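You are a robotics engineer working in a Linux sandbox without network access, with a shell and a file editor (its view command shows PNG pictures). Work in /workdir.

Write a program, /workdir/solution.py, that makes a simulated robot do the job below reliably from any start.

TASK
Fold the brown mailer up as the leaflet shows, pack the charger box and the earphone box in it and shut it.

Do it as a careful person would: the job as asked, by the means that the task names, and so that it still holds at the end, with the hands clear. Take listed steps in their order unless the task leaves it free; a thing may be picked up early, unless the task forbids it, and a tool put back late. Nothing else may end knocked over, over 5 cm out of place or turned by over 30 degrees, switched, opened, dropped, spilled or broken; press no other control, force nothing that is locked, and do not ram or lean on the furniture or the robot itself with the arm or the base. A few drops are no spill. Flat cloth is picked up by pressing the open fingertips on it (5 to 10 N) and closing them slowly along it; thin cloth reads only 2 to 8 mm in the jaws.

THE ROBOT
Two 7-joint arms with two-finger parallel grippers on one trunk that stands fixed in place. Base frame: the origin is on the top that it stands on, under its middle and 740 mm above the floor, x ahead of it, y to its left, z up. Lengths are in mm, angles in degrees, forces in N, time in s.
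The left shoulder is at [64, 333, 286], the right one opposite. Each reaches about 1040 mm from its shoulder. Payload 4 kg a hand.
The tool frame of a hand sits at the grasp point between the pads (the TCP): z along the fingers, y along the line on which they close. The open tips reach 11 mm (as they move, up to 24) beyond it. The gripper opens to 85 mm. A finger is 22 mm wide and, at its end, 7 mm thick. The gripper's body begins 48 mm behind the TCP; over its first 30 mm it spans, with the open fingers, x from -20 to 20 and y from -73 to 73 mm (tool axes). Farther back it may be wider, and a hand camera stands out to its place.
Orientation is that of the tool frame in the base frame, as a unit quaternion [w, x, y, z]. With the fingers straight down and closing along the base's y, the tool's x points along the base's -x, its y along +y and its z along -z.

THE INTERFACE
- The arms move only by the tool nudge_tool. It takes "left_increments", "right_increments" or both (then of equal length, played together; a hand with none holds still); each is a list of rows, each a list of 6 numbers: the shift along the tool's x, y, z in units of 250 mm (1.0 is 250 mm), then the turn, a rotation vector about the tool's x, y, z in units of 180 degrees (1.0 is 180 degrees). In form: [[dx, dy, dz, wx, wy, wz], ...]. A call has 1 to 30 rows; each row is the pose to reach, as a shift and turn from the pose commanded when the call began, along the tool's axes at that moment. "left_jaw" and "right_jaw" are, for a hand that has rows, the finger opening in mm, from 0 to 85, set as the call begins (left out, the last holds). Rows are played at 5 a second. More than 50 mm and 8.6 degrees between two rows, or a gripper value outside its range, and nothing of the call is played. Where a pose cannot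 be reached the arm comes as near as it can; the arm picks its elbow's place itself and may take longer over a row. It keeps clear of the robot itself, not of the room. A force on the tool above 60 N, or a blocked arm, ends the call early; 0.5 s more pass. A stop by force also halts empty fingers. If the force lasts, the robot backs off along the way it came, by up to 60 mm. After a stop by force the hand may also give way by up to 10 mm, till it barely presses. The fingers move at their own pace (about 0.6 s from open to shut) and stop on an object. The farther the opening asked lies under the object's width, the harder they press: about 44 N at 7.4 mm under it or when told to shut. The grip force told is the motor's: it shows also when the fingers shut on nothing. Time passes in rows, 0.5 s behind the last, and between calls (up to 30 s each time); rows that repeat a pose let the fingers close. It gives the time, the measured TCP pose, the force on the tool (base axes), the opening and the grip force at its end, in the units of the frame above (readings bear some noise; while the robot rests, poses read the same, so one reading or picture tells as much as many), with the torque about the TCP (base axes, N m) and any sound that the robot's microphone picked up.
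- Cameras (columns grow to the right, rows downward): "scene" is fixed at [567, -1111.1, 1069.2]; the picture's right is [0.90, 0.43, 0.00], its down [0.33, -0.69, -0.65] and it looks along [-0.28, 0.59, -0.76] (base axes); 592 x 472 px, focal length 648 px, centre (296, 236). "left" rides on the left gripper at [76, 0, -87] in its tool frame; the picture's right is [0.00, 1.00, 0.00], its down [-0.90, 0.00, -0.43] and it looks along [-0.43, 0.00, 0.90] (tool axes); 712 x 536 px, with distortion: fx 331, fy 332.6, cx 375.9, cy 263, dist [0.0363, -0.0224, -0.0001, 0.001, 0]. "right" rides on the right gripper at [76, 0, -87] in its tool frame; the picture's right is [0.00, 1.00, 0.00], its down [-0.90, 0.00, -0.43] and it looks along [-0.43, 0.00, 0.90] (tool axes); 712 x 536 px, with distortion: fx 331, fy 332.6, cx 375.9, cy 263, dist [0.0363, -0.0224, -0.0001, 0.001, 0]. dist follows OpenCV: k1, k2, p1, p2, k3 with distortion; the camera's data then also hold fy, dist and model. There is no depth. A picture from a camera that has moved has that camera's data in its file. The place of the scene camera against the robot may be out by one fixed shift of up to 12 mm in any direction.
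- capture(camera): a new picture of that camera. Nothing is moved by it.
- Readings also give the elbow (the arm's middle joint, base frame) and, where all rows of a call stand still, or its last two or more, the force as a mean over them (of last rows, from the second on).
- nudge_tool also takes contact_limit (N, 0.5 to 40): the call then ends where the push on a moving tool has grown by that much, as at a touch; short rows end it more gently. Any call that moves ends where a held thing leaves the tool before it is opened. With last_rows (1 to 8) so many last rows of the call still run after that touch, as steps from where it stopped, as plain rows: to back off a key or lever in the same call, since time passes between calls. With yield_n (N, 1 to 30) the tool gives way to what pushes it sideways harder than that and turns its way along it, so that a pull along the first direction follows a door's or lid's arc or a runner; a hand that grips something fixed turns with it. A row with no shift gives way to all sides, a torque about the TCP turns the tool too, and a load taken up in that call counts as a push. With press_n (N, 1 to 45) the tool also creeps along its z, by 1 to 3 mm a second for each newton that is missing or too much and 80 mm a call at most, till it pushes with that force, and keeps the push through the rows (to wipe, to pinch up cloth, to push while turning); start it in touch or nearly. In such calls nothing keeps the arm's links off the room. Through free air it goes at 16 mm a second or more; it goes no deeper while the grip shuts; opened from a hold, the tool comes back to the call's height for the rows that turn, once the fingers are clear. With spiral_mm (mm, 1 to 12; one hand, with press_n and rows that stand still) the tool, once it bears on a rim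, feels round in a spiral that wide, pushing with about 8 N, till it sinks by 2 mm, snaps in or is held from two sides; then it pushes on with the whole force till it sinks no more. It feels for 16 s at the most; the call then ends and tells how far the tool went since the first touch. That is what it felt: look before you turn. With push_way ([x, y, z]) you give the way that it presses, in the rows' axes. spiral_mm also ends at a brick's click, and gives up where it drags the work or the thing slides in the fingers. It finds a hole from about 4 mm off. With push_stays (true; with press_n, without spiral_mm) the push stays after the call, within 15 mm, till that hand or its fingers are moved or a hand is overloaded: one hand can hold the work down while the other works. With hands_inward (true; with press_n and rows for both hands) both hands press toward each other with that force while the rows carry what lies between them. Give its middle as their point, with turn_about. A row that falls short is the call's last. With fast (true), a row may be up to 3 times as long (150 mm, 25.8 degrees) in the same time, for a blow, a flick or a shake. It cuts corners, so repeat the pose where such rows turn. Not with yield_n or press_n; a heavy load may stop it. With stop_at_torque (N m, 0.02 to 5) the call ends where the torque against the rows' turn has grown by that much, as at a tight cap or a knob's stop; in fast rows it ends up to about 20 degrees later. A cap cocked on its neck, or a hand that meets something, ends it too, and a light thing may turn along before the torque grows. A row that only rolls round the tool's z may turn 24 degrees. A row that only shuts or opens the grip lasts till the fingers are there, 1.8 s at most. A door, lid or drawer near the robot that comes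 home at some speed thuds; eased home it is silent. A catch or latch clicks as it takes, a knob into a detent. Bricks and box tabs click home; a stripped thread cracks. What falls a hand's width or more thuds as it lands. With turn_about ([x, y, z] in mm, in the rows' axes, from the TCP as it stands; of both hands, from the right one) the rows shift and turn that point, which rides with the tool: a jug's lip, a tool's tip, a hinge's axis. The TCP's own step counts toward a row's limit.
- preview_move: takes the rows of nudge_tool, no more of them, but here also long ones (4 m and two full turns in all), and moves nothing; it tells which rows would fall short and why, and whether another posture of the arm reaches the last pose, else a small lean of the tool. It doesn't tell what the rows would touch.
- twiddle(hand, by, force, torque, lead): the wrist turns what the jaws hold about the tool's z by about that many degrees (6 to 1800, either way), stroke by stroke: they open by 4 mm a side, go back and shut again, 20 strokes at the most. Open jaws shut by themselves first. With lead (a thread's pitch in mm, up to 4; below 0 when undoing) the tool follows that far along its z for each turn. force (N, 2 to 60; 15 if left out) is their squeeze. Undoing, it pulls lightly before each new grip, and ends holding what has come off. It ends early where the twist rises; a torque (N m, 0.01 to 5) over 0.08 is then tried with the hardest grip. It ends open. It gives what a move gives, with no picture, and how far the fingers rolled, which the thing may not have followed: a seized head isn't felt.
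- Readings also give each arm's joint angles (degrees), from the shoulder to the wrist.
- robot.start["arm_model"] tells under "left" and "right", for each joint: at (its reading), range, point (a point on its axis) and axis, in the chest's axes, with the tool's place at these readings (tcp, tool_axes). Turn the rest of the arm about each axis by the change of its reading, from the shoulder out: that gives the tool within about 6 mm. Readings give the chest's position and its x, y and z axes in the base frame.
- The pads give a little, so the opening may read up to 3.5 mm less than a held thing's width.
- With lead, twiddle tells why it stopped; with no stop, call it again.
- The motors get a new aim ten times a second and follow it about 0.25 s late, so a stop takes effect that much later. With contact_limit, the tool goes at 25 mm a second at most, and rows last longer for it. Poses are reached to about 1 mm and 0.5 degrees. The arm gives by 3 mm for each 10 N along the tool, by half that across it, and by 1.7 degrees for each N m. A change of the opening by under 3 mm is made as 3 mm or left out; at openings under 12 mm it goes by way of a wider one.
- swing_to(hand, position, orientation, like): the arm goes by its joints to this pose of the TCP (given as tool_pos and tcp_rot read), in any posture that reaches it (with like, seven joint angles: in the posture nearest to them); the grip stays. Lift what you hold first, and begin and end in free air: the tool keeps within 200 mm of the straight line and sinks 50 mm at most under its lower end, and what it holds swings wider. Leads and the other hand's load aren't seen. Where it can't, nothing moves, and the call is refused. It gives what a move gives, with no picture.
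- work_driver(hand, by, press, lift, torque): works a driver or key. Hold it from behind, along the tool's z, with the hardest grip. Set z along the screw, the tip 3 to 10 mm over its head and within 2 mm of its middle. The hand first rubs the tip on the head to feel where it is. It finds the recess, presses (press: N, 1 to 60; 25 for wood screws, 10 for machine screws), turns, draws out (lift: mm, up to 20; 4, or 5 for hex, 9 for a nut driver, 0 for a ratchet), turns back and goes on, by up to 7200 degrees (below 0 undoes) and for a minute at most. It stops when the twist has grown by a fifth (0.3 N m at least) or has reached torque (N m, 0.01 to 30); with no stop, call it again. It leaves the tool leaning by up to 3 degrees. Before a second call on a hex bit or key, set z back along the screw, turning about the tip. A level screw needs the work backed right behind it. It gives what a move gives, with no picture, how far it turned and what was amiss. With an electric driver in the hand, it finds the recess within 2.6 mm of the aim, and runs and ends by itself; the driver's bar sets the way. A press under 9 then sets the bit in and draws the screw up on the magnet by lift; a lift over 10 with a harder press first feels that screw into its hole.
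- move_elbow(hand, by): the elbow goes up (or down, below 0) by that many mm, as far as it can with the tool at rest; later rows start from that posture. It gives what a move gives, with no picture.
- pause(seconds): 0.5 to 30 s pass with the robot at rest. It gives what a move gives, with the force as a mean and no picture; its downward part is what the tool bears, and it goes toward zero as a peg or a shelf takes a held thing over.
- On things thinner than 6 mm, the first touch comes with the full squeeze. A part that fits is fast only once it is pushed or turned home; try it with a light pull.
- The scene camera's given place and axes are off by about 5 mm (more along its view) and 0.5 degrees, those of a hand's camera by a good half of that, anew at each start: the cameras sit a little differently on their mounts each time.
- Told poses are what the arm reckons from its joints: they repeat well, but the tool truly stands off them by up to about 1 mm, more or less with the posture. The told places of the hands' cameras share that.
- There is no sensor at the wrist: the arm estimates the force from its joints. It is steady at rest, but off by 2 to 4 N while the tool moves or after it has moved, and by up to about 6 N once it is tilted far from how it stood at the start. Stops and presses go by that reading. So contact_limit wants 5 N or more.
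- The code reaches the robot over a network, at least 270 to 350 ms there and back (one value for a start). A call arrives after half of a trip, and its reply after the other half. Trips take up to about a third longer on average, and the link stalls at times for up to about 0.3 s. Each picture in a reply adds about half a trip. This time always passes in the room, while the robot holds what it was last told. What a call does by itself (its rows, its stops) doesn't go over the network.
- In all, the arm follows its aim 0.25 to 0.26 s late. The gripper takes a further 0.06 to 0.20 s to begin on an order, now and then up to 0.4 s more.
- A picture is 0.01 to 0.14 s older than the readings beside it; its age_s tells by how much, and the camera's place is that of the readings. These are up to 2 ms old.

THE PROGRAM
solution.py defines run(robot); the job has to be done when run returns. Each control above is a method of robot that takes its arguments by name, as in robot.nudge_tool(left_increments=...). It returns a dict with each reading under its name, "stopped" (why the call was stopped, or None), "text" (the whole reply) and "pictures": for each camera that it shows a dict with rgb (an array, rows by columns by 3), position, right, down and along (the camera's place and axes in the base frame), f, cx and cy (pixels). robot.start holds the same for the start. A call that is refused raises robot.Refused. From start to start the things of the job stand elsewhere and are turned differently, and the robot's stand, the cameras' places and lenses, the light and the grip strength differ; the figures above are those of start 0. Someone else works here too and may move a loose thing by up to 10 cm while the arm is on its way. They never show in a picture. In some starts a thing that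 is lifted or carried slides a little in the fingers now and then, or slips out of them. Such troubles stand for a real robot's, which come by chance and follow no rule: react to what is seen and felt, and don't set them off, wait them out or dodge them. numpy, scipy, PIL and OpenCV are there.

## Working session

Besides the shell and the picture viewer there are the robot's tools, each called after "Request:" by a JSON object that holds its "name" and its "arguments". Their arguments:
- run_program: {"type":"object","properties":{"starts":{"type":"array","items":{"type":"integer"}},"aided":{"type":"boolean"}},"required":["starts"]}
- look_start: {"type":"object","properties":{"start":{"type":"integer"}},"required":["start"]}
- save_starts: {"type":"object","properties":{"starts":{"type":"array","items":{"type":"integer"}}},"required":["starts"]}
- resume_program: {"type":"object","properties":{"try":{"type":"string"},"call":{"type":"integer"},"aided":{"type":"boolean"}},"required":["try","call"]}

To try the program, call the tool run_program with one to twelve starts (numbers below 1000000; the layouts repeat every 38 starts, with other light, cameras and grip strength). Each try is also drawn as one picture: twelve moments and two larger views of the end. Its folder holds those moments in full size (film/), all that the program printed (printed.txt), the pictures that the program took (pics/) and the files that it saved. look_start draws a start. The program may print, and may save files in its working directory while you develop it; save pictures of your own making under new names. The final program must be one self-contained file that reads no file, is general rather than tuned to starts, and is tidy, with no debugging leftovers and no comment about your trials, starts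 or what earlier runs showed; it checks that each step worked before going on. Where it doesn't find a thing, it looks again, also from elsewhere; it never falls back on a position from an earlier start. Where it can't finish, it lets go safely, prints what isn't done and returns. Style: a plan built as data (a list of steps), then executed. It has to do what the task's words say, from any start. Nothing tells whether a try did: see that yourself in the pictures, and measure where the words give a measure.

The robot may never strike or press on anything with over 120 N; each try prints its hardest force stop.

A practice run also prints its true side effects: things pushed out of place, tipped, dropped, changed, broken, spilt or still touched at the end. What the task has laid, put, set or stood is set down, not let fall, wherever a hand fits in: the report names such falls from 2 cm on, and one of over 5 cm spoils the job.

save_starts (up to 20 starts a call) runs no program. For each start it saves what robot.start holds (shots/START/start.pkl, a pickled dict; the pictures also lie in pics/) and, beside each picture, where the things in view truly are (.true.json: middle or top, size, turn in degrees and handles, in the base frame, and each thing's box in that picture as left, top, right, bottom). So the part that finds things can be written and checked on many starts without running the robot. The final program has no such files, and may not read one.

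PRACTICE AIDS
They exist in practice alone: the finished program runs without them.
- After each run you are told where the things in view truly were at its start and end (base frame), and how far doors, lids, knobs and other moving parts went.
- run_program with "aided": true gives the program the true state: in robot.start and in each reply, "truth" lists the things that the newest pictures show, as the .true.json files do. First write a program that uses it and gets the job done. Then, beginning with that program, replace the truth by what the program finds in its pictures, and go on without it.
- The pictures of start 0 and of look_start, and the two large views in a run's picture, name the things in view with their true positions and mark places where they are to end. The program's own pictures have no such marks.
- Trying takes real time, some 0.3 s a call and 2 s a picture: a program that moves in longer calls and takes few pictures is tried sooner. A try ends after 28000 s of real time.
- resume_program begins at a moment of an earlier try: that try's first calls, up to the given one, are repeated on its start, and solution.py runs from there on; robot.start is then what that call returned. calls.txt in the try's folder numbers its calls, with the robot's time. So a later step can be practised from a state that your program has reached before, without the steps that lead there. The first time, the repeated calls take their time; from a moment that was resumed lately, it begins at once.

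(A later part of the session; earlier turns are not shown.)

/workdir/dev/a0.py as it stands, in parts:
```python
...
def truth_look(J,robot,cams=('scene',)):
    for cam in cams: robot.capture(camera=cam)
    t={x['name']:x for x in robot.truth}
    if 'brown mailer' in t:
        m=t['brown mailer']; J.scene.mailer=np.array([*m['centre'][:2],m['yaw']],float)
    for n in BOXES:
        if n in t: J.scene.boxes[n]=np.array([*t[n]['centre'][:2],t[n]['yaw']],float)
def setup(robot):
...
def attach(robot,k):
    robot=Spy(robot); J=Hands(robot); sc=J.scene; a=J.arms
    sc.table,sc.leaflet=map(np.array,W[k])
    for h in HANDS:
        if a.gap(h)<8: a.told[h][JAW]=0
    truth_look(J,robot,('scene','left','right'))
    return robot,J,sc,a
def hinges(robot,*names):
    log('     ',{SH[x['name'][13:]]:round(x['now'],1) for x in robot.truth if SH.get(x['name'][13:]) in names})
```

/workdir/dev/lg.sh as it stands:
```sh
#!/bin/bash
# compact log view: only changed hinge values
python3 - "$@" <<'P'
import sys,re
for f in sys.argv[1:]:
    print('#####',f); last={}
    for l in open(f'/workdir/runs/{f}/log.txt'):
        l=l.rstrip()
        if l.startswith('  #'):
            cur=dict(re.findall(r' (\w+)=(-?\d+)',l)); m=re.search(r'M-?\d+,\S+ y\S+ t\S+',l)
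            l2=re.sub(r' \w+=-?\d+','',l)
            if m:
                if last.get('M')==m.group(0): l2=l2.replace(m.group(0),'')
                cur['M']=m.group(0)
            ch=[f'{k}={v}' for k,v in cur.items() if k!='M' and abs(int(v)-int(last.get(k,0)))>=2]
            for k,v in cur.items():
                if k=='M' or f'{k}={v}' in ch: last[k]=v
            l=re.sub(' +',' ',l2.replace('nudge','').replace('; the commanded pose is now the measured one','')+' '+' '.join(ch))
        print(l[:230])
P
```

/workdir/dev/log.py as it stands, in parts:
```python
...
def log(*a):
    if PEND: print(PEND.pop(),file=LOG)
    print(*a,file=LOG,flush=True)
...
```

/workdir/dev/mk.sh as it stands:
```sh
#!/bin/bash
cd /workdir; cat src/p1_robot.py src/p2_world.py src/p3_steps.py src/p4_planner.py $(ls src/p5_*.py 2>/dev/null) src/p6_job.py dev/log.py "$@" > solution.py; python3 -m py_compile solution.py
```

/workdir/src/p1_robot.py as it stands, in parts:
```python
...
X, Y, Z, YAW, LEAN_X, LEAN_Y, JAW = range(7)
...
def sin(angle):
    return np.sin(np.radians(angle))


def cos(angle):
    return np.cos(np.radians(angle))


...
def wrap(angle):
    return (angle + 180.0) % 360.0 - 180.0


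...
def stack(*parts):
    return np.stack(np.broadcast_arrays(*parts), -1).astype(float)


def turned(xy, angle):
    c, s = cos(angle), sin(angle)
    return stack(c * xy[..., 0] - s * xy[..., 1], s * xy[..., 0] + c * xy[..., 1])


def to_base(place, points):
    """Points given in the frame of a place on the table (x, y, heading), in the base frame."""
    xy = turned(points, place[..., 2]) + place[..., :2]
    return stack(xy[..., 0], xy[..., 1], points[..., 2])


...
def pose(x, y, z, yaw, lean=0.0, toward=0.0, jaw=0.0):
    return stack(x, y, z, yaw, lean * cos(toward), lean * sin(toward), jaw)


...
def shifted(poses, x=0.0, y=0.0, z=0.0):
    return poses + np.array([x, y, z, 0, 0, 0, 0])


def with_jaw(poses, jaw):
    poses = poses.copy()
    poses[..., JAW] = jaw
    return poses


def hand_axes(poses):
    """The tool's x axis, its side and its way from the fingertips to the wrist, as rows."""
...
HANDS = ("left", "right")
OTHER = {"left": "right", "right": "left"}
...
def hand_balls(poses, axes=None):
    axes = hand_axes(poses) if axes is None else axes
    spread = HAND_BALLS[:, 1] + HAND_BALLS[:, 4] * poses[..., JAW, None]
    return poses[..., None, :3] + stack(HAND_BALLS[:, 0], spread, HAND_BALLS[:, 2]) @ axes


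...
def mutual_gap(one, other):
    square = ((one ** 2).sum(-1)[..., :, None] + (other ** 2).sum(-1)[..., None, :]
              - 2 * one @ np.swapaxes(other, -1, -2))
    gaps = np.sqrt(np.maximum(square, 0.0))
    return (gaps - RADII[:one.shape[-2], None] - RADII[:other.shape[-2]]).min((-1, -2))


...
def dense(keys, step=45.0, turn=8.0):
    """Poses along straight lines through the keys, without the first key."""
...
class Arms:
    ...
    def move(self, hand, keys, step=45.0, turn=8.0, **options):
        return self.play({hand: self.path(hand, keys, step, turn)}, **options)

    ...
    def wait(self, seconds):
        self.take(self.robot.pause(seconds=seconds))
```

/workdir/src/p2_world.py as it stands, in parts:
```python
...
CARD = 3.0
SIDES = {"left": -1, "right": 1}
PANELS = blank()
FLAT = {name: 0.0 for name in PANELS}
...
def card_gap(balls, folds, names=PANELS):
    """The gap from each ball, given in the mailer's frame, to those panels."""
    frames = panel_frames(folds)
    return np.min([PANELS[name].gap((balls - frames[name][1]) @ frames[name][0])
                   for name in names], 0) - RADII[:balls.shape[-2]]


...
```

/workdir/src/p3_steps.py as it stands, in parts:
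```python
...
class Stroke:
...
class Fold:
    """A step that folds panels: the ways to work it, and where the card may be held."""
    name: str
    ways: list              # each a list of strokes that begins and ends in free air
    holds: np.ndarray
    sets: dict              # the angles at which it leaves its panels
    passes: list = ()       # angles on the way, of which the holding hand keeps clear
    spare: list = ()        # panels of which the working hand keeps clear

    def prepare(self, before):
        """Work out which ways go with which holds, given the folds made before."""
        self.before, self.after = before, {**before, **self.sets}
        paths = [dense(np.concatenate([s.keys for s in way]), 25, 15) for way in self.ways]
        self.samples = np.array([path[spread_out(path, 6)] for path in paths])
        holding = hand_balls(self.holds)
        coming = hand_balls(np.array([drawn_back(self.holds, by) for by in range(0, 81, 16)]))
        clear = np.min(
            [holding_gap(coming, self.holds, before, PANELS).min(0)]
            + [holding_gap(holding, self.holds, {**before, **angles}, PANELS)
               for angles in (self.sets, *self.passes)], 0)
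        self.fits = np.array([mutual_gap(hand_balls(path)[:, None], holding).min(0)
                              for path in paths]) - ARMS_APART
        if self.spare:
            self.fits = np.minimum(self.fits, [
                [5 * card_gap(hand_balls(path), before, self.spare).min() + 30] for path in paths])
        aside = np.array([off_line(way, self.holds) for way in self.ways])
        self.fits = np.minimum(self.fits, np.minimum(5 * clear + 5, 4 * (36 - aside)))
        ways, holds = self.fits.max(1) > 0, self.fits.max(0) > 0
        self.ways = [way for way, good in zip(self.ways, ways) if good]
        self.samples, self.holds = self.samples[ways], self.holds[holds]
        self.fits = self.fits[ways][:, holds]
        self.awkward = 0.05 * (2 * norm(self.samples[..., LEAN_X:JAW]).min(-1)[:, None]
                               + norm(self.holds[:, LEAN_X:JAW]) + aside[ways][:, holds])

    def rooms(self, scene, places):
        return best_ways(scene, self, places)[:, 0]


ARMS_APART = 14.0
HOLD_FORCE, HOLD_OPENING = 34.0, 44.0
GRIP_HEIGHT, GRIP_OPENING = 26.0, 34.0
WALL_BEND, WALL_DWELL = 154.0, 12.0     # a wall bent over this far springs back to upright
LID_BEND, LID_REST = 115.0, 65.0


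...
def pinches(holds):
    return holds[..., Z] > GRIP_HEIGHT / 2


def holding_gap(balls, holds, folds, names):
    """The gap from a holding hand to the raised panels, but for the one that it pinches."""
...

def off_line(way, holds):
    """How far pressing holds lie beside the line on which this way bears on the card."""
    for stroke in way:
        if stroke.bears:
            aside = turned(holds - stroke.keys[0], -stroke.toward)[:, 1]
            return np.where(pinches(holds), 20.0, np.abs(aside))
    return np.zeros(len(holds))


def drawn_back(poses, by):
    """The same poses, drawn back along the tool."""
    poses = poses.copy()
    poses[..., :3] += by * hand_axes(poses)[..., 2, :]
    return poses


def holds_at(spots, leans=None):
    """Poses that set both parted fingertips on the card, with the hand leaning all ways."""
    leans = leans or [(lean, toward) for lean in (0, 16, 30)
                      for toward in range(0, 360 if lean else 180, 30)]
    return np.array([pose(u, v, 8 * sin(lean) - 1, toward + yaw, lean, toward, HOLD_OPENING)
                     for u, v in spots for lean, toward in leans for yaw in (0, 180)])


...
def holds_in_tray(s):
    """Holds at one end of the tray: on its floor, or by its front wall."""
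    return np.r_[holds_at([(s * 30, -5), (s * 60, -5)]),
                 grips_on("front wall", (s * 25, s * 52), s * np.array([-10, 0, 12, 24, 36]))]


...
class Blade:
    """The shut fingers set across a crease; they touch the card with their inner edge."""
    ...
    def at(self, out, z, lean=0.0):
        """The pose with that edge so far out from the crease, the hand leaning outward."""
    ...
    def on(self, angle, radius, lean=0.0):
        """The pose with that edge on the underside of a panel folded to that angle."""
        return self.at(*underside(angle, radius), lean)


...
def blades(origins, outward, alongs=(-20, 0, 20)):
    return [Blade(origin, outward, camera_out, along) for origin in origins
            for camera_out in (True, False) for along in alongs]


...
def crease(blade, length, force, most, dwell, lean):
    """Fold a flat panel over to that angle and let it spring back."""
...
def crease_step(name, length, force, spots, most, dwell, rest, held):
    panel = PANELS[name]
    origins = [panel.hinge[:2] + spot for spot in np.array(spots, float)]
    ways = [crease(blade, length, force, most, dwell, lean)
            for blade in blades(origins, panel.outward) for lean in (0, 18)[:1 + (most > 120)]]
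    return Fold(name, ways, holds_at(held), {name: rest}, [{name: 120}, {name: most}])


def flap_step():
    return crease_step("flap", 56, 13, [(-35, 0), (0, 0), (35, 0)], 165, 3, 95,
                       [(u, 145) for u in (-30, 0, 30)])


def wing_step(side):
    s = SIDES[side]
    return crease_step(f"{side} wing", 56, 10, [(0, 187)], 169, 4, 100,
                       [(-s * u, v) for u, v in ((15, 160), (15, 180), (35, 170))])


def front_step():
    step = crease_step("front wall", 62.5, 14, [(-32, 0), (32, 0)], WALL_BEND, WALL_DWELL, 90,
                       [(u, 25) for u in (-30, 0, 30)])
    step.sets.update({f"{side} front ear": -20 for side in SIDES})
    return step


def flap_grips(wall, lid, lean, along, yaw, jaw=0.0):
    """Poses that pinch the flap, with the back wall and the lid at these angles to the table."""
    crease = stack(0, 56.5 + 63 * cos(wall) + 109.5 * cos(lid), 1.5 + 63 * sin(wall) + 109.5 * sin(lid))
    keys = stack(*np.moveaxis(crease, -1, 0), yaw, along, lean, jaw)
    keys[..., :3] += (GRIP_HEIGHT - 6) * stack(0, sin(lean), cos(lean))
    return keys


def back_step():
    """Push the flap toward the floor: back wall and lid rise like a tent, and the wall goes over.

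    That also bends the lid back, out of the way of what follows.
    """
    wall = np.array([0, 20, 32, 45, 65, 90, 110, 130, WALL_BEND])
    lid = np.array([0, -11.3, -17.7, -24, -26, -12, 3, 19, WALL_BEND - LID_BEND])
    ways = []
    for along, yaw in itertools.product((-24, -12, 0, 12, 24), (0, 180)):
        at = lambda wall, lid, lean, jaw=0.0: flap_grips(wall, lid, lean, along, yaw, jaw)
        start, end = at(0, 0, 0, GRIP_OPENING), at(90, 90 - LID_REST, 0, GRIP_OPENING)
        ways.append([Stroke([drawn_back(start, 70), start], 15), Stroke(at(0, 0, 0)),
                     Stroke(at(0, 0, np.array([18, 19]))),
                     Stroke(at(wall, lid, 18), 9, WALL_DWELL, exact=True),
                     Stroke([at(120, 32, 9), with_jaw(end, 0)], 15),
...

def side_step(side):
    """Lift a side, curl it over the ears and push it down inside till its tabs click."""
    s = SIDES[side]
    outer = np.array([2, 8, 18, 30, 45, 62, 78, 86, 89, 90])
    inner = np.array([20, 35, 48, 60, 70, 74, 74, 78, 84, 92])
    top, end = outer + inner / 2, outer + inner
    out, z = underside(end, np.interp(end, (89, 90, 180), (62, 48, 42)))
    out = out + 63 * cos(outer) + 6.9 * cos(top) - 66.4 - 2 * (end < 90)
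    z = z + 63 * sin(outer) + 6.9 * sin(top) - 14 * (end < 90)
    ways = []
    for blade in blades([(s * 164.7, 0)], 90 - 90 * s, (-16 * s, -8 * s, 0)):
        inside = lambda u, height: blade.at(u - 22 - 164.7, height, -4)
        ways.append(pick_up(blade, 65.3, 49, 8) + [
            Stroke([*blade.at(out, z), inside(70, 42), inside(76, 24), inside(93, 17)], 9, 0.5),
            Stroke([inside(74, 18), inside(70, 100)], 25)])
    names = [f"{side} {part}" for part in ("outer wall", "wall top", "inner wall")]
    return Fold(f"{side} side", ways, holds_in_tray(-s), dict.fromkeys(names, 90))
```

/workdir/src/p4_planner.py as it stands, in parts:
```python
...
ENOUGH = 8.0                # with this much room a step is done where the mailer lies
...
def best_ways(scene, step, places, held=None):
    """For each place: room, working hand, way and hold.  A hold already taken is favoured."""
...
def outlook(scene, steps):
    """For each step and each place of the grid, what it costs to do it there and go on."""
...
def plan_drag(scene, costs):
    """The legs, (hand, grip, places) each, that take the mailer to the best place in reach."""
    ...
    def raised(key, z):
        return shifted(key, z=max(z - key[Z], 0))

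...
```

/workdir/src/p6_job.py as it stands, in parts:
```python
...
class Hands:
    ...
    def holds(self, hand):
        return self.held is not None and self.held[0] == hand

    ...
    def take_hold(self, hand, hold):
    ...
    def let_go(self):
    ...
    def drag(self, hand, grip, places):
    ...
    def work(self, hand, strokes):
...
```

Request:
{"name": "resume_program", "arguments": {"try": "023_start24", "call": 102, "aided": true}}

```text
start 24: the program ran to its end; ended at 289 s after 20 calls; force stops 0; side effects: ml box front is still touched; ml box flap is still touched; picture: runs/024_start24/film.png
truly, at the start (base frame, mm): brown mailer middle [256.0, -310.0, 2.0], turned -117.0 degrees; charger box middle [102.0, 70.0, 10.0], turned -137.0 degrees; brown mailer inside top [260.0, -311.0, 3.0], turned -117.0 degrees; earphone box middle [551.0, -562.0, 9.0], turned 72.0 degrees; mailer leaflet middle [455.0, -26.0, 133.0], turned -42.0 degrees; brown mailer right lid wing middle [362.0, -487.0, 2.0], turned to 0.0 degrees (shut 90.0, open 0.0); brown mailer tuck flap middle [485.0, -426.0, 2.0], turned to -0.0 degrees (shut 90.0, open 0.0); brown mailer right back ear middle [279.0, -456.0, 2.0], turned to 0.0 degrees (shut 90.0, open 0.0); brown mailer lid middle [412.0, -389.0, 2.0], turned to -0.0 degrees (shut 90.0, open 0.0); brown mailer left inner wall middle [346.0, -132.0, 2.0], turned to 0.0 degrees (shut 90.0, open 0.0); brown mailer back wall middle [335.0, -350.0, 2.0], turned to -0.0 degrees (shut 90.0, open 0.0); brown mailer left wall top middle [331.0, -163.0, 2.0], turned to 0.0 degrees (shut 90.0, open 0.0); brown mailer right inner wall middle [166.0, -487.0, 2.0], turned to 0.0 degrees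 (shut 90.0, open 0.0); brown mailer right wall top middle [181.0, -457.0, 2.0], turned to 0.0 degrees (shut 90.0, open 0.0); brown mailer left back ear middle [388.0, -242.0, 2.0], turned to 0.0 degrees (shut 90.0, open 0.0); brown mailer right outer wall middle [197.0, -426.0, 2.0], turned to -0.0 degrees (shut 90.0, open 0.0)
truly, at the end (base frame, mm): brown mailer middle [278.0, -449.0, 2.0], turned -46.0 degrees; charger box middle [102.0, 70.0, 10.0], turned -137.0 degrees; brown mailer inside top [280.0, -446.0, 3.0], turned -46.0 degrees; earphone box middle [551.0, -562.0, 9.0], turned 72.0 degrees; brown mailer tuck flap middle [448.0, -284.0, 28.0], turned to 73.0 degrees (shut 90.0, open 0.0); brown mailer front wall middle [238.0, -488.0, 33.0], turned to 91.3 degrees (shut 90.0, open 0.0); brown mailer lid middle [403.0, -328.0, 2.0], turned to -0.0 degrees (shut 90.0, open 0.0); brown mailer right front ear middle [316.0, -578.0, 32.0], turned to -13.9 degrees (shut 90.0, open 0.0); brown mailer left lid wing middle [345.0, -268.0, 24.0], turned to 100.6 degrees (shut 90.0, open 0.0); brown mailer right lid wing middle [461.0, -387.0, 25.0], turned to 100.8 degrees (shut 90.0, open 0.0); brown mailer right outer wall middle [368.0, -542.0, 2.0], turned to 0.0 degrees (shut 90.0, open 0.0); brown mailer right wall top middle [392.0, -567.0, 2.0], turned to 0.0 degrees (shut 90.0, open 0.0); brown mailer left front ear middle [150.0, -406.0, 32.0], turned to -13.9 degrees (shut 90.0, open 0.0); brown mailer back wall middle [341.0, -388.0, 2.0], turned to 0.2 degrees (shut 90.0, open 0.0); brown mailer right back ear middle [423.0, -475.0, 2.0], turned to 0.2 degrees (shut 90.0, open 0.0); brown mailer right inner wall middle [416.0, -592.0, 2.0], turned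 to 0.0 degrees (shut 90.0, open 0.0)
truly, parts that move: brown mailer right lid wing turns from 90 (shut) to 0 (open) degrees: 0 at the start, 0 to 172 on the way, 100.8 at the end; brown mailer tuck flap turns from 90 (shut) to 0 (open) degrees: -0 at the start, -17.9 to 162.5 on the way, 73 at the end; brown mailer right back ear turns from 90 (shut) to 0 (open) degrees: 0 at the start, 0 to 0.2 on the way, 0.2 at the end; brown mailer lid turns from 90 (shut) to 0 (open) degrees: -0 at the start, -0.1 to 15.3 on the way, -0 at the end; brown mailer left inner wall turns from 90 (shut) to 0 (open) degrees: 0 at the start, 0 to 0 on the way, 0 at the end; brown mailer back wall turns from 90 (shut) to 0 (open) degrees: -0 at the start, -0.1 to 76.2 on the way, 0.2 at the end; brown mailer left wall top turns from 90 (shut) to 0 (open) degrees: 0 at the start, 0 to 0 on the way, -0 at the end; brown mailer right inner wall turns from 90 (shut) to 0 (open) degrees: 0 at the start, 0 to 0 on the way, 0 at the end
```

```bash
cd /workdir; dev/lg.sh $(ls runs | tail -1) | cut -c1-170
```

```text
##### 024_start24
 #4 258s L2 g3.6 l[1 -1 1] r[0 0 0] M282,-443,2 y-46 t0 F=89 Lfe=-13 Lw=100 Rfe=-13 Rw=100 T=75
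      {'T': 75.2, 'Lid': -0.1, 'B': 0.3}
 #5 260s L2 g4.5 l[1 -1 -1] r[-1 0 -1] T=59
      {'T': 59.6, 'Lid': -0.1, 'B': 0.0}
 #6 261s L2 g4.8 l[1 -1 1] r[0 -1 -2] M283,-443,2 y-46 t0 stopped in row 2 (left hand): the arm was blocked (upper arm on something outside) T=55
      {'T': 55.8, 'Lid': -0.1, 'B': 0.0}
 #7 262s L2 g4.5 l[2 -3 0] r[0 1 -1] M282,-443,2 y-45 t0 T=69
 #8 264s L5 g4.5 l[3 -1 0] r[-1 1 0] M282,-444,8 y-45 t6 F=95 T=64
      {'T': 64.5, 'Lid': -0.1, 'B': 0.1}
 #9 266s L6 g4.5 l[6 1 0] r[-3 0 0] M280,-446,16 y-46 t14 lag[-3.9 -3.6 -0.5] F=104 T=56
      {'T': 56.1, 'Lid': -0.1, 'B': 0.6}
 #10 268s L8 g4.5 l[4 3 3] r[-6 -3 0] M279,-447,11 y-45 t10 lag[-5.5 -5.9 -2.4] B=18 F=100 Lid=15 Lo=2 T=28
      {'T': 28.3, 'Lid': 15.3, 'B': 18.3}
 #11 271s L8 g4.5 l[3 -1 1] r[-3 0 0] M281,-444,4 y-45 t2 lag[-0.6 -3.7 -1.1] B=52 F=91 Lid=13 T=2
      {'T': 2.2, 'Lid': 13.7, 'B': 52.7}
 #12 273s L8 g4.5 l[5 -1 1] r[-3 0 1] M281,-444,3 y-45 t1 lag[ 0.4 -3.7 -1.2] B=76 Lid=11 T=-17
      {'T': -17.9, 'Lid': 11.4, 'B': 76.2}
 #13 276s L8 g4.5 l[1 -2 0] r[-2 0 0] M282,-443,2 y-45 t0 lag[ 1.1 -1.9 -0.4] B=60 F=89 Lid=7 T=2
      {'T': 2.4, 'Lid': 7.3, 'B': 60.2}
 #14 278s L8 g4.5 l[2 -2 0] r[-1 0 0] lag[ 0.9 -1.8 -0.4] B=41 Lid=4 T=23
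      {'T': 23.1, 'Lid': 4.9, 'B': 41.7}
 #15 281s L8 g4.5 l[3 -1 1] r[-2 0 0] M282,-444,2 y-45 t0 B=23 Lid=2 T=44
      {'T': 44.3, 'Lid': 2.3, 'B': 23.2}
 #16 283s L6 g4.5 l[2 0 0] r[-2 0 0] B=9 T=59
      {'T': 59.6, 'Lid': 0.7, 'B': 9.4}
 #17 285s L5 g4.5 l[1 -1 2] r[-1 0 0] M282,-443,2 y-45 t0 T=69
      {'T': 69.6, 'Lid': -0.0, 'B': 0.3}
 #18 286s L2 g3.9 l[4 3 3] r[-2 0 0] M281,-444,2 y-46 t0 lag[-4.3 -3. -0.2] 
      {'T': 70.4, 'Lid': -0.0, 'B': 0.2}
 #19 287s L2 g3.9 l[8 8 4] r[-5 -3 0] M280,-446,2 y-46 t0 lag[-8.8 -7. -0.4] T=71
      {'T': 71.5, 'Lid': -0.0, 'B': 0.2}
 #20 288s L3 g3.9 l[12 12 5] r[-10 -9 0] M278,-449,2 y-46 t0 lag[-16.1 -12.1 -0.8] F=91 T=73
      {'T': 73.0, 'Lid': -0.0, 'B': 0.2}
```

```bash
cd /workdir
cat > dev/a2.py <<'E'
def run(robot):
    robot,J,sc,a=attach(robot,24)
    h='right'; p=with_jaw(a.told[h],34); a.move(h,p); hinges(robot,'F')
    d=to_base(sc.mailer*[0,0,1],np.array([0,1.,0]))
    for dwell in (1,10,30,90,180):
        a.move(h,shifted(p,*(d*46)),8); hinges(robot,'F')
        while dwell>0: a.wait(min(dwell,30)); dwell-=30
        hinges(robot,'F')
        a.move(h,p,10); a.wait(2); hinges(robot,'F'); log('--')
    a.wait(30); hinges(robot,'F'); a.wait(30); hinges(robot,'F')
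E
dev/mk.sh dev/a0.py dev/a2.py
```

```text
(no output)
```

Request:
{"name": "resume_program", "arguments": {"try": "023_start24", "call": 102, "aided": true}}

```text
start 24: the program ran to its end; ended at 675 s after 33 calls; force stops 0; side effects: ml box flap is still touched; picture: runs/025_start24/film.png
truly, at the start (base frame, mm): brown mailer middle [256.0, -310.0, 2.0], turned -117.0 degrees; charger box middle [102.0, 70.0, 10.0], turned -137.0 degrees; brown mailer inside top [260.0, -311.0, 3.0], turned -117.0 degrees; earphone box middle [551.0, -562.0, 9.0], turned 72.0 degrees; mailer leaflet middle [455.0, -26.0, 133.0], turned -42.0 degrees; brown mailer right lid wing middle [362.0, -487.0, 2.0], turned to 0.0 degrees (shut 90.0, open 0.0); brown mailer tuck flap middle [485.0, -426.0, 2.0], turned to -0.0 degrees (shut 90.0, open 0.0); brown mailer right back ear middle [279.0, -456.0, 2.0], turned to 0.0 degrees (shut 90.0, open 0.0); brown mailer lid middle [412.0, -389.0, 2.0], turned to -0.0 degrees (shut 90.0, open 0.0); brown mailer left inner wall middle [346.0, -132.0, 2.0], turned to 0.0 degrees (shut 90.0, open 0.0); brown mailer back wall middle [335.0, -350.0, 2.0], turned to -0.0 degrees (shut 90.0, open 0.0); brown mailer left wall top middle [331.0, -163.0, 2.0], turned to 0.0 degrees (shut 90.0, open 0.0); brown mailer right inner wall middle [166.0, -487.0, 2.0], turned to 0.0 degrees (shut 90.0, open 0.0); brown mailer right wall top middle [181.0, -457.0, 2.0], turned to 0.0 degrees (shut 90.0, open 0.0); brown mailer left back ear middle [388.0, -242.0, 2.0], turned to 0.0 degrees (shut 90.0, open 0.0); brown mailer right outer wall middle [197.0, -426.0, 2.0], turned to -0.0 degrees (shut 90.0, open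 0.0)
truly, at the end (base frame, mm): brown mailer middle [284.0, -445.0, 2.0], turned -45.0 degrees; charger box middle [102.0, 70.0, 10.0], turned -137.0 degrees; brown mailer inside top [287.0, -442.0, 3.0], turned -45.0 degrees; earphone box middle [551.0, -562.0, 9.0], turned 72.0 degrees; brown mailer tuck flap middle [445.0, -282.0, 30.0], turned to 90.3 degrees (shut 90.0, open 0.0); brown mailer front wall middle [243.0, -486.0, 33.0], turned to 87.7 degrees (shut 90.0, open 0.0); brown mailer lid middle [407.0, -321.0, 2.0], turned to -0.0 degrees (shut 90.0, open 0.0); brown mailer right front ear middle [324.0, -574.0, 31.0], turned to -13.6 degrees (shut 90.0, open 0.0); brown mailer left lid wing middle [348.0, -262.0, 24.0], turned to 100.3 degrees (shut 90.0, open 0.0); brown mailer right lid wing middle [466.0, -379.0, 24.0], turned to 100.5 degrees (shut 90.0, open 0.0); brown mailer right outer wall middle [376.0, -536.0, 2.0], turned to 0.1 degrees (shut 90.0, open 0.0); brown mailer back wall middle [346.0, -382.0, 2.0], turned to -0.0 degrees (shut 90.0, open 0.0); brown mailer left front ear middle [154.0, -406.0, 31.0], turned to -13.6 degrees (shut 90.0, open 0.0); brown mailer right back ear middle [430.0, -468.0, 2.0], turned to 0.1 degrees (shut 90.0, open 0.0); brown mailer left outer wall middle [191.0, -354.0, 2.0], turned to 0.1 degrees (shut 90.0, open 0.0); brown mailer right inner wall middle [425.0, -585.0, 2.0], turned to -0.0 degrees (shut 90.0, open 0.0)
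truly, parts that move: brown mailer right lid wing turns from 90 (shut) to 0 (open) degrees: 0 at the start, 0 to 100.8 on the way, 100.5 at the end; brown mailer tuck flap turns from 90 (shut) to 0 (open) degrees: -0 at the start, -0 to 91 on the way, 90.3 at the end; brown mailer right back ear turns from 90 (shut) to 0 (open) degrees: 0 at the start, 0 to 0.2 on the way, 0.1 at the end; brown mailer lid turns from 90 (shut) to 0 (open) degrees: -0 at the start, -0.1 to -0 on the way, -0 at the end; brown mailer left inner wall turns from 90 (shut) to 0 (open) degrees: 0 at the start, 0 to 0 on the way, 0 at the end; brown mailer back wall turns from 90 (shut) to 0 (open) degrees: -0 at the start, -0 to 0.9 on the way, -0 at the end; brown mailer left wall top turns from 90 (shut) to 0 (open) degrees: 0 at the start, 0 to 0 on the way, 0 at the end; brown mailer right inner wall turns from 90 (shut) to 0 (open) degrees: 0 at the start, 0 to 0 on the way, -0 at the end
```

```bash
cd /workdir; dev/lg.sh $(ls runs | tail -1) | grep -v '^ #' | tr -d '\n' | tr -s ' '; dev/lg.sh $(ls runs | tail -1) | grep pause | cut -c1-70 | head -20
```

```text
##### 025_start24 {'F': 87.8} {'F': 134.7} {'F': 134.7} {'F': 87.8}-- {'F': 135.6} {'F': 138.6} {'F': 87.8}-- {'F': 135.1} {'F': 138.5} {'F': 87.8}-- {'F': 136.0} {'F': 138.7} {'F': 87.8}-- {'F': 135.6} {'F': 138.4} {'F': 87.8}-- {'F': 87.8} {'F': 87.7} #6 263s pause l[2 1 0] r[-2 -5 -1] M288,-443,2 y-44 t0 
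 #8 267s pause l[1 -1 1] r[0 0 -2] M284,-445,2 y-45 t0 
 #10 280s pause l[2 0 0] r[-2 -3 0] M286,-445,2 y-44 t0 F=138
 #12 285s pause l[1 -1 0] r[1 0 -2] 
 #14 318s pause l[2 0 -1] r[-3 -2 1] M286,-445,2 y-44 t0 F=138
 #16 322s pause l[0 0 -1] r[1 0 -2] 
 #18 355s pause l[2 0 0] r[-2 -3 0] M286,-445,2 y-44 t0 F=138
 #19 386s pause l[3 0 0] r[-2 -3 0] 
 #20 417s pause l[2 0 0] r[-2 -3 0] M286,-446,2 y-44 t0 
 #22 422s pause l[0 0 0] r[0 0 -1] 
 #24 454s pause l[2 0 0] r[-1 -4 0] M287,-445,2 y-44 t0 
 #25 485s pause l[1 1 -1] r[-1 -4 0] M286,-445,2 y-44 t0 F=137
 #26 516s pause l[3 0 -1] r[-1 -4 1] 
 #27 547s pause l[1 0 0] r[-1 -4 0] 
 #28 578s pause l[1 1 -1] r[-2 -4 0] 
 #29 609s pause l[1 1 -2] r[-1 -4 0] 
 #31 613s pause l[0 0 -1] r[0 1 -1] 
 #32 644s pause l[0 0 -1] r[0 1 -1] 
 #33 675s pause l[0 0 -1] r[0 2 -1] 
```

```bash
cd /workdir
python3 - <<'E'
p='src/p3_steps.py'; s=open(p).read()
a=s.index('def flap_step():'); b=s.index('def side_step(')
s=s[:a]+'''def flap_step():
    return crease_step("flap", 56, 13, [(-35, 0), (0, 0), (35, 0)], 112, 0, 55,
                       [(u, 145) for u in (-30, 0, 30)])


def front_step():
    step = crease_step("front wall", 62.5, 14, [(-32, 0), (32, 0)], WALL_BEND, WALL_DWELL, 90,
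                       [(u, 25) for u in (-30, 0, 30)])
    step.sets.update({f"{side} front ear": -15 for side in SIDES})
    return step


def holds_on_sides():
    """Holds on the flat side panels, beyond the sweep of the wings."""
    return np.concatenate([
        holds_at([(s * 168, 0), (s * 188, 0)], [(0, 0)] + [
            (lean, 90 - 90 * s + turn) for lean in (14, 28) for turn in (-45, 0, 45)], 62)
        for s in SIDES.values()])


def raise_step():
    """Draw the lid up by its flap, so that the back wall stays raised."""
    ways = []
    for s, along, yaw in itertools.product(SIDES.values(), (-24, -12, 0, 12), (0, 180)):
        def grip(angle, jaw=0.0):
            lean = -0.2 * np.asarray(angle, float)
            return stack(s * 50, 56.5 + 171.5 * cos(angle) + GRIP_HEIGHT * sin(lean),
                         171.5 * sin(angle) + GRIP_HEIGHT * cos(lean), yaw, s * along, lean, jaw)
        start, end = grip(0, GRIP_OPENING), grip(36, GRIP_OPENING)
        edge = shifted(drawn_back(start, 16), y=28)
        ways.append([Stroke([drawn_back(edge, 42), edge, start], 15), Stroke(grip(0)),
                     Stroke(grip(np.linspace(8, 76, 9)), 14, 4), Stroke(grip([62, 48, 36]), 20),
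                     Stroke(end), Stroke(drawn_back(end, 60), 20)])
    return Fold("lid", ways, holds_on_sides(), {"back wall": 34, "flap": 42}, [{"back wall": 80}],
                line=(90, 135))


def back_step():
    """Get behind the back wall and push it over, lid and all."""
    turn = np.linspace(55, 149, 12)
    ways = []
    for s, along in itertools.product(SIDES.values(), (-12, 0, 12, 24)):
        blade = Blade((s * 70, 56.5), 90, True, s * along)
        arc = blade.on(turn, 70, np.interp(turn, (55, 149), (36, 10)))
        ways.append([Stroke([blade.at(200, 70, 36), blade.at(175, 32, 36), blade.at(100, 32, 36)], 25),
                     Stroke(arc, 12, WALL_DWELL, exact=True),
                     Stroke([*arc[:2:-1], blade.at(45, 70, 30), blade.at(75, 120, 30)], 16)])
    sets = {"back wall": 90, **{f"{side} back ear": -15 for side in SIDES}}
    return Fold("back wall", ways, holds_on_sides(), sets,
                [{"back wall": angle} for angle in (60, 110, 130, 149)], line=(90, 120))


FINGERS = np.array([(x, y, h) for x in (-11, 11) for y, h in
                    ((7, 0), (-7, 0), (13, 6), (-13, 6), (13, 30), (-13, 30))], float)


def touching(poses, spots, ways):
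    """These poses, moved so that the shut fingers push the card that way at those spots."""
    width = (FINGERS @ hand_axes(poses) * ways[..., None, :]).sum(-1).max(-1) + CARD / 2
    poses[..., :3] = spots - ways * width[..., None]
    return poses


def swing_step(name, radius, height, most, spare):
    """Push an ear or a wing round its upright crease."""
    hinge = PANELS[name].hinge
    s, e = np.sign(hinge[X]), -1 if "front" in name else 1
    turn = np.r_[np.arange(-50, 150, 20), most]
    push = stack(-s * sin(turn), -e * cos(turn), 0)
    spot = stack(hinge[X] + s * radius * cos(turn), e * (56.5 - radius * sin(turn)), height)
    out, along = 90 - 90 * s, -90 * e
    swing = lambda share: np.interp(turn, (20, 150), (out, out + share * wrap(along - out)))
    leans = [(0, 0), (18, out), (18, 90), (18, -90), (20, swing(1)), (28, swing(1))]
    arcs = [pose(0 * turn, 0, 0, yaw, lean, toward)
            for yaw in range(0, 360, 45) for lean, toward in leans]
    arcs += [pose(0, 0, 0, swing(roll) + yaw, lean, swing(share))
             for lean in (26, 34) for share in (0.75, 1) for roll in (0.5, 1) for yaw in (-25, 0, 25)]
    ways = []
    for arc in arcs:
        arc = touching(arc, spot, push)
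        away = shifted(arc[6], s * 8)
        ways.append([Stroke([drawn_back(arc[0], 65), arc[0]], 30), Stroke(arc, 12, 2),
                     Stroke([*arc[:6:-1], away, drawn_back(away, 65)], 20)])
    return Fold(name, ways, holds_in_tray(-s), {name: 90}, spare=spare)


def ear_step(side, end):
    return swing_step(f"{side} {end} ear", 36, 27, 162, ["lid", "flap", f"{side} wing"])


def wing_step(side):
    return swing_step(f"{side} wing", 44, 122, 164, ["lid", "flap"])


'''+s[b:]
s=s.replace("LID_BEND, LID_REST = 115.0, 65.0\n","")
s=s.replace('''def holds_at(spots, leans=None):''','''def holds_at(spots, leans=None, opening=HOLD_OPENING):''').replace("lean, toward, HOLD_OPENING)","lean, toward, opening)")
s=s.replace('''    spare: list = ()        # panels of which the working hand keeps clear
''','''    spare: list = ()        # panels of which the working hand keeps clear
    line: tuple = None      # the heading of its hardest push, and how far aside it may be held
''')
s=s.replace('''        aside = np.array([off_line(way, self.holds) for way in self.ways])
        self.fits = np.minimum(self.fits, np.minimum(5 * clear + 5, 4 * (36 - aside)))
''','''        aside = np.zeros(self.fits.shape)
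        if self.line:
            offsets = turned(self.holds - np.array([way[1].keys[0] for way in self.ways])[:, None],
                             -self.line[0])[..., 1]
            aside = np.where(pinches(self.holds), 20, 36 * np.abs(offsets) / self.line[1])
        self.fits = np.minimum(self.fits, np.minimum(5 * clear + 5, 4 * (44 - aside)))
''')
a=s.index('def off_line('); b=s.index('def drawn_back(')
s=s[:a]+s[b:]
s=s.replace("[{name: 120}, {name: most}])","[{name: 120}, {name: most}],\n                line=(panel.outward, 32))")
s=s.replace("dict.fromkeys(names, 90))","dict.fromkeys(names, 90),\n                spare=[\"lid\", \"flap\", f\"{side} wing\"], line=(0, 32))")
s=s.replace("blades([(s * 164.7, 0)], 90 - 90 * s, (-16 * s, -8 * s, 0))","blades([(s * 164.7, v) for v in (0, 10)], 90 - 90 * s, (-12 * s, -16 * s, -20 * s))")
open(p,'w').write(s)
E
cat > /tmp/t5.py <<'E'
exec(open('/workdir/dev/fake.py').read())
steps=[front_step(),flap_step(),raise_step(),back_step()]+[ear_step(s,e) for s in SIDES for e in('front','back')]+[side_step(s) for s in ('right','left')]+[wing_step(s) for s in SIDES]
f=FLAT
for s in steps:
    n=len(s.ways),len(s.holds); t=time.time(); s.prepare(f); f=s.after; print(s.name,n,s.fits.shape,(s.fits>10).sum(),pinches(s.holds).sum(),'%.1f'%s.fits.max(initial=-99),'%.1fs'%(time.time()-t))
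E
python3 /tmp/t5.py
```

```text
front wall (24, 180) (18, 27) 64 0 32.0 0.8s
flap (18, 180) (18, 69) 169 0 41.0 0.5s
lid (16, 56) (16, 56) 408 0 50.1 0.1s
back wall (8, 56) (8, 24) 76 0 60.1 0.1s
left front ear (72, 140) (17, 20) 135 15 64.1 0.6s
left back ear (72, 140) (4, 18) 41 14 22.4 0.7s
right front ear (72, 140) (16, 15) 94 13 62.8 0.7s
right back ear (72, 140) (4, 13) 31 12 22.4 0.7s
right side (12, 140) (1, 2) 2 2 16.3 0.4s
left side (12, 140) (1, 2) 2 2 16.3 0.3s
left wing (72, 140) (18, 12) 101 10 56.1 0.8s
right wing (72, 140) (15, 3) 13 2 22.6 0.7s
```

```bash
cd /workdir; cat > /tmp/t6.py <<'E'
exec(open('/workdir/dev/fake.py').read())
f={**FLAT,'front wall':90,'back wall':90,'flap':42,**{f'{s} {e} ear':90 for s in SIDES for e in('front','back')}}
s=side_step('right')
hb=hand_balls(s.holds)
for w in s.ways:
    p=dense(np.concatenate([k.keys for k in w]),25,15); b=hand_balls(p)
    g={n:card_gap(b,f,[n]) for n in('lid','flap','right wing','front wall')}
    m=mutual_gap(b[:,None],hb).min(0)-ARMS_APART
    print(w[1].keys[0],{n:(round(x.min(),1),int(x.min(0).argmin())) for n,x in g.items()},(m>0).sum(),m.max().round())
clear=holding_gap(hb,s.holds,f,PANELS); print((clear>-1).sum(),(clear[~pinches(s.holds)]>-1).sum(), clear[pinches(s.holds)])
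E
python3 /tmp/t6.py
```

```text
[251.    0.    0.5   0.    0.  -12.    0. ] {'lid': (np.float64(12.8), 3), 'flap': (np.float64(-9.9), 3), 'right wing': (np.float64(14.6), 3), 'front wall': (np.float64(4.7), 7)} 29 47.0
[251.    0.    0.9   0.    0.  -16.    0. ] {'lid': (np.float64(19.3), 3), 'flap': (np.float64(-6.2), 3), 'right wing': (np.float64(20.9), 3), 'front wall': (np.float64(0.5), 7)} 30 46.0
[251.    0.    1.4   0.    0.  -20.    0. ] {'lid': (np.float64(25.9), 3), 'flap': (np.float64(-2.2), 3), 'right wing': (np.float64(27.3), 3), 'front wall': (np.float64(-3.6), 7)} 35 49.0
[251.   -0.    0.5 180.    0.  -12.    0. ] {'lid': (np.float64(12.8), 8), 'flap': (np.float64(-9.9), 8), 'right wing': (np.float64(14.6), 8), 'front wall': (np.float64(4.7), 2)} 4 11.0
[251.   -0.    0.9 180.    0.  -16.    0. ] {'lid': (np.float64(19.3), 8), 'flap': (np.float64(-6.2), 8), 'right wing': (np.float64(20.9), 8), 'front wall': (np.float64(0.5), 2)} 5 11.0
[251.   -0.    1.4 180.    0.  -20.    0. ] {'lid': (np.float64(25.9), 8), 'flap': (np.float64(-2.2), 8), 'right wing': (np.float64(27.3), 8), 'front wall': (np.float64(-3.6), 2)} 9 16.0
[251.   10.    0.5   0.    0.  -12.    0. ] {'lid': (np.float64(2.8), 3), 'flap': (np.float64(-17.3), 3), 'right wing': (np.float64(5.3), 3), 'front wall': (np.float64(10.3), 8)} 30 50.0
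[251.   10.    0.9   0.    0.  -16.    0. ] {'lid': (np.float64(9.3), 3), 'flap': (np.float64(-13.6), 3), 'right wing': (np.float64(11.4), 3), 'front wall': (np.float64(5.6), 8)} 28 47.0
[251.   10.    1.4   0.    0.  -20.    0. ] {'lid': (np.float64(15.9), 3), 'flap': (np.float64(-9.6), 3), 'right wing': (np.float64(17.7), 3), 'front wall': (np.float64(1.3), 8)} 29 45.0
[251.   10.    0.5 180.    0.  -12.    0. ] {'lid': (np.float64(2.8), 8), 'flap': (np.float64(-17.3), 8), 'right wing': (np.float64(5.3), 8), 'front wall': (np.float64(10.3), 3)} 3 16.0
[251.   10.    0.9 180.    0.  -16.    0. ] {'lid': (np.float64(9.3), 8), 'flap': (np.float64(-13.6), 8), 'right wing': (np.float64(11.4), 8), 'front wall': (np.float64(5.6), 3)} 4 11.0
[251.   10.    1.4 180.    0.  -20.    0. ] {'lid': (np.float64(15.9), 8), 'flap': (np.float64(-9.6), 8), 'right wing': (np.float64(17.7), 8), 'front wall': (np.float64(1.3), 3)} 5 10.0
21 3 [32.  27.4 28.9 30.9 27.3 32.  27.3 29.8 17.5 17.5 30.8 28.7 27.5 27.5 18.5 18.5  7.   7.  -4.6 -4.6]
```

```bash
cd /workdir; python3 - <<'E'
p='src/p3_steps.py'; s=open(p).read()
s=s.replace("blades([(s * 164.7, v) for v in (0, 10)], 90 - 90 * s, (-12 * s, -16 * s, -20 * s))","blades([(s * 164.7, 0)], 90 - 90 * s, (-8 * s, -12 * s, -16 * s))")
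s=s.replace('''            Stroke([inside(74, 18), inside(70, 100)], 25)])
''','''            Stroke([inside(74, 18), inside(70, 100)], 25)])
        for stroke in ways[-1]:     # high up, the hand leans clear of the flap
            stroke.keys[:, LEAN_Y] -= 0.14 * np.maximum(stroke.keys[:, Z] - 30, 0)
''')
open(p,'w').write(s)
E
python3 /tmp/t5.py | tail -4
cat > dev/a1.py <<'E'
def plan(sc):
    f,fr=flap_step(),front_step()
    for s in(f,fr): s.prepare(FLAT)
    r=[s.rooms(sc,sc.mailer[None])[0] for s in(f,fr)]
    first=[front_step(),flap_step()] if r[1]>r[0] else [flap_step(),front_step()]
    steps=first+[raise_step(),back_step()]+[ear_step(s,e) for s in SIDES for e in('front','back')]+[side_step(s) for s in ('right','left')]+[wing_step(s) for s in SIDES]
    f=FLAT
    for s in steps: s.prepare(f); f=s.after
    return steps
def do(robot,J,sc,steps,first=False):
    costs=outlook(sc,steps)
    for s in steps:
      try:
        log('==',s.name); sc.folds=s.before
        b=best_ways(sc,s,sc.mailer[None],J.held)[0]
        if b[0]<ENOUGH and not (first and s is steps[0]):
            for leg in plan_drag(sc,costs[s.name]):
                log(' drag',leg[0],leg[1],leg[2][-1]); J.drag(*leg)
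            J.let_go(); truth_look(J,robot)
            b=best_ways(sc,s,sc.mailer[None],J.held)[0]
        hand=HANDS[int(b[1])]; way=s.ways[int(b[2])]; hold=s.holds[int(b[3])]
        log(' room %.1f'%b[0],hand,'hold',hold,'way',way[1].keys[0])
        J.take_hold(OTHER[hand],hold); truth_look(J,robot,('scene',OTHER[hand])); log(' work')
        J.work(hand,way); sc.folds=s.after; truth_look(J,robot,('scene',hand))
      except Halt as e:
        log('HALT',e); print('HALT',s.name,e); break
E
cat > dev/a2.py <<'E'
def run(robot):
    robot,J,sc,a=setup(robot)
    do(robot,J,sc,plan(sc),True)
E
dev/mk.sh dev/a0.py dev/a1.py dev/a2.py
```

```text
right side (6, 140) (3, 2) 6 2 19.9 0.2s
left side (6, 140) (3, 2) 6 2 19.9 0.2s
left wing (72, 140) (18, 12) 101 10 56.1 0.7s
right wing (72, 140) (15, 3) 13 2 22.6 0.7s
```

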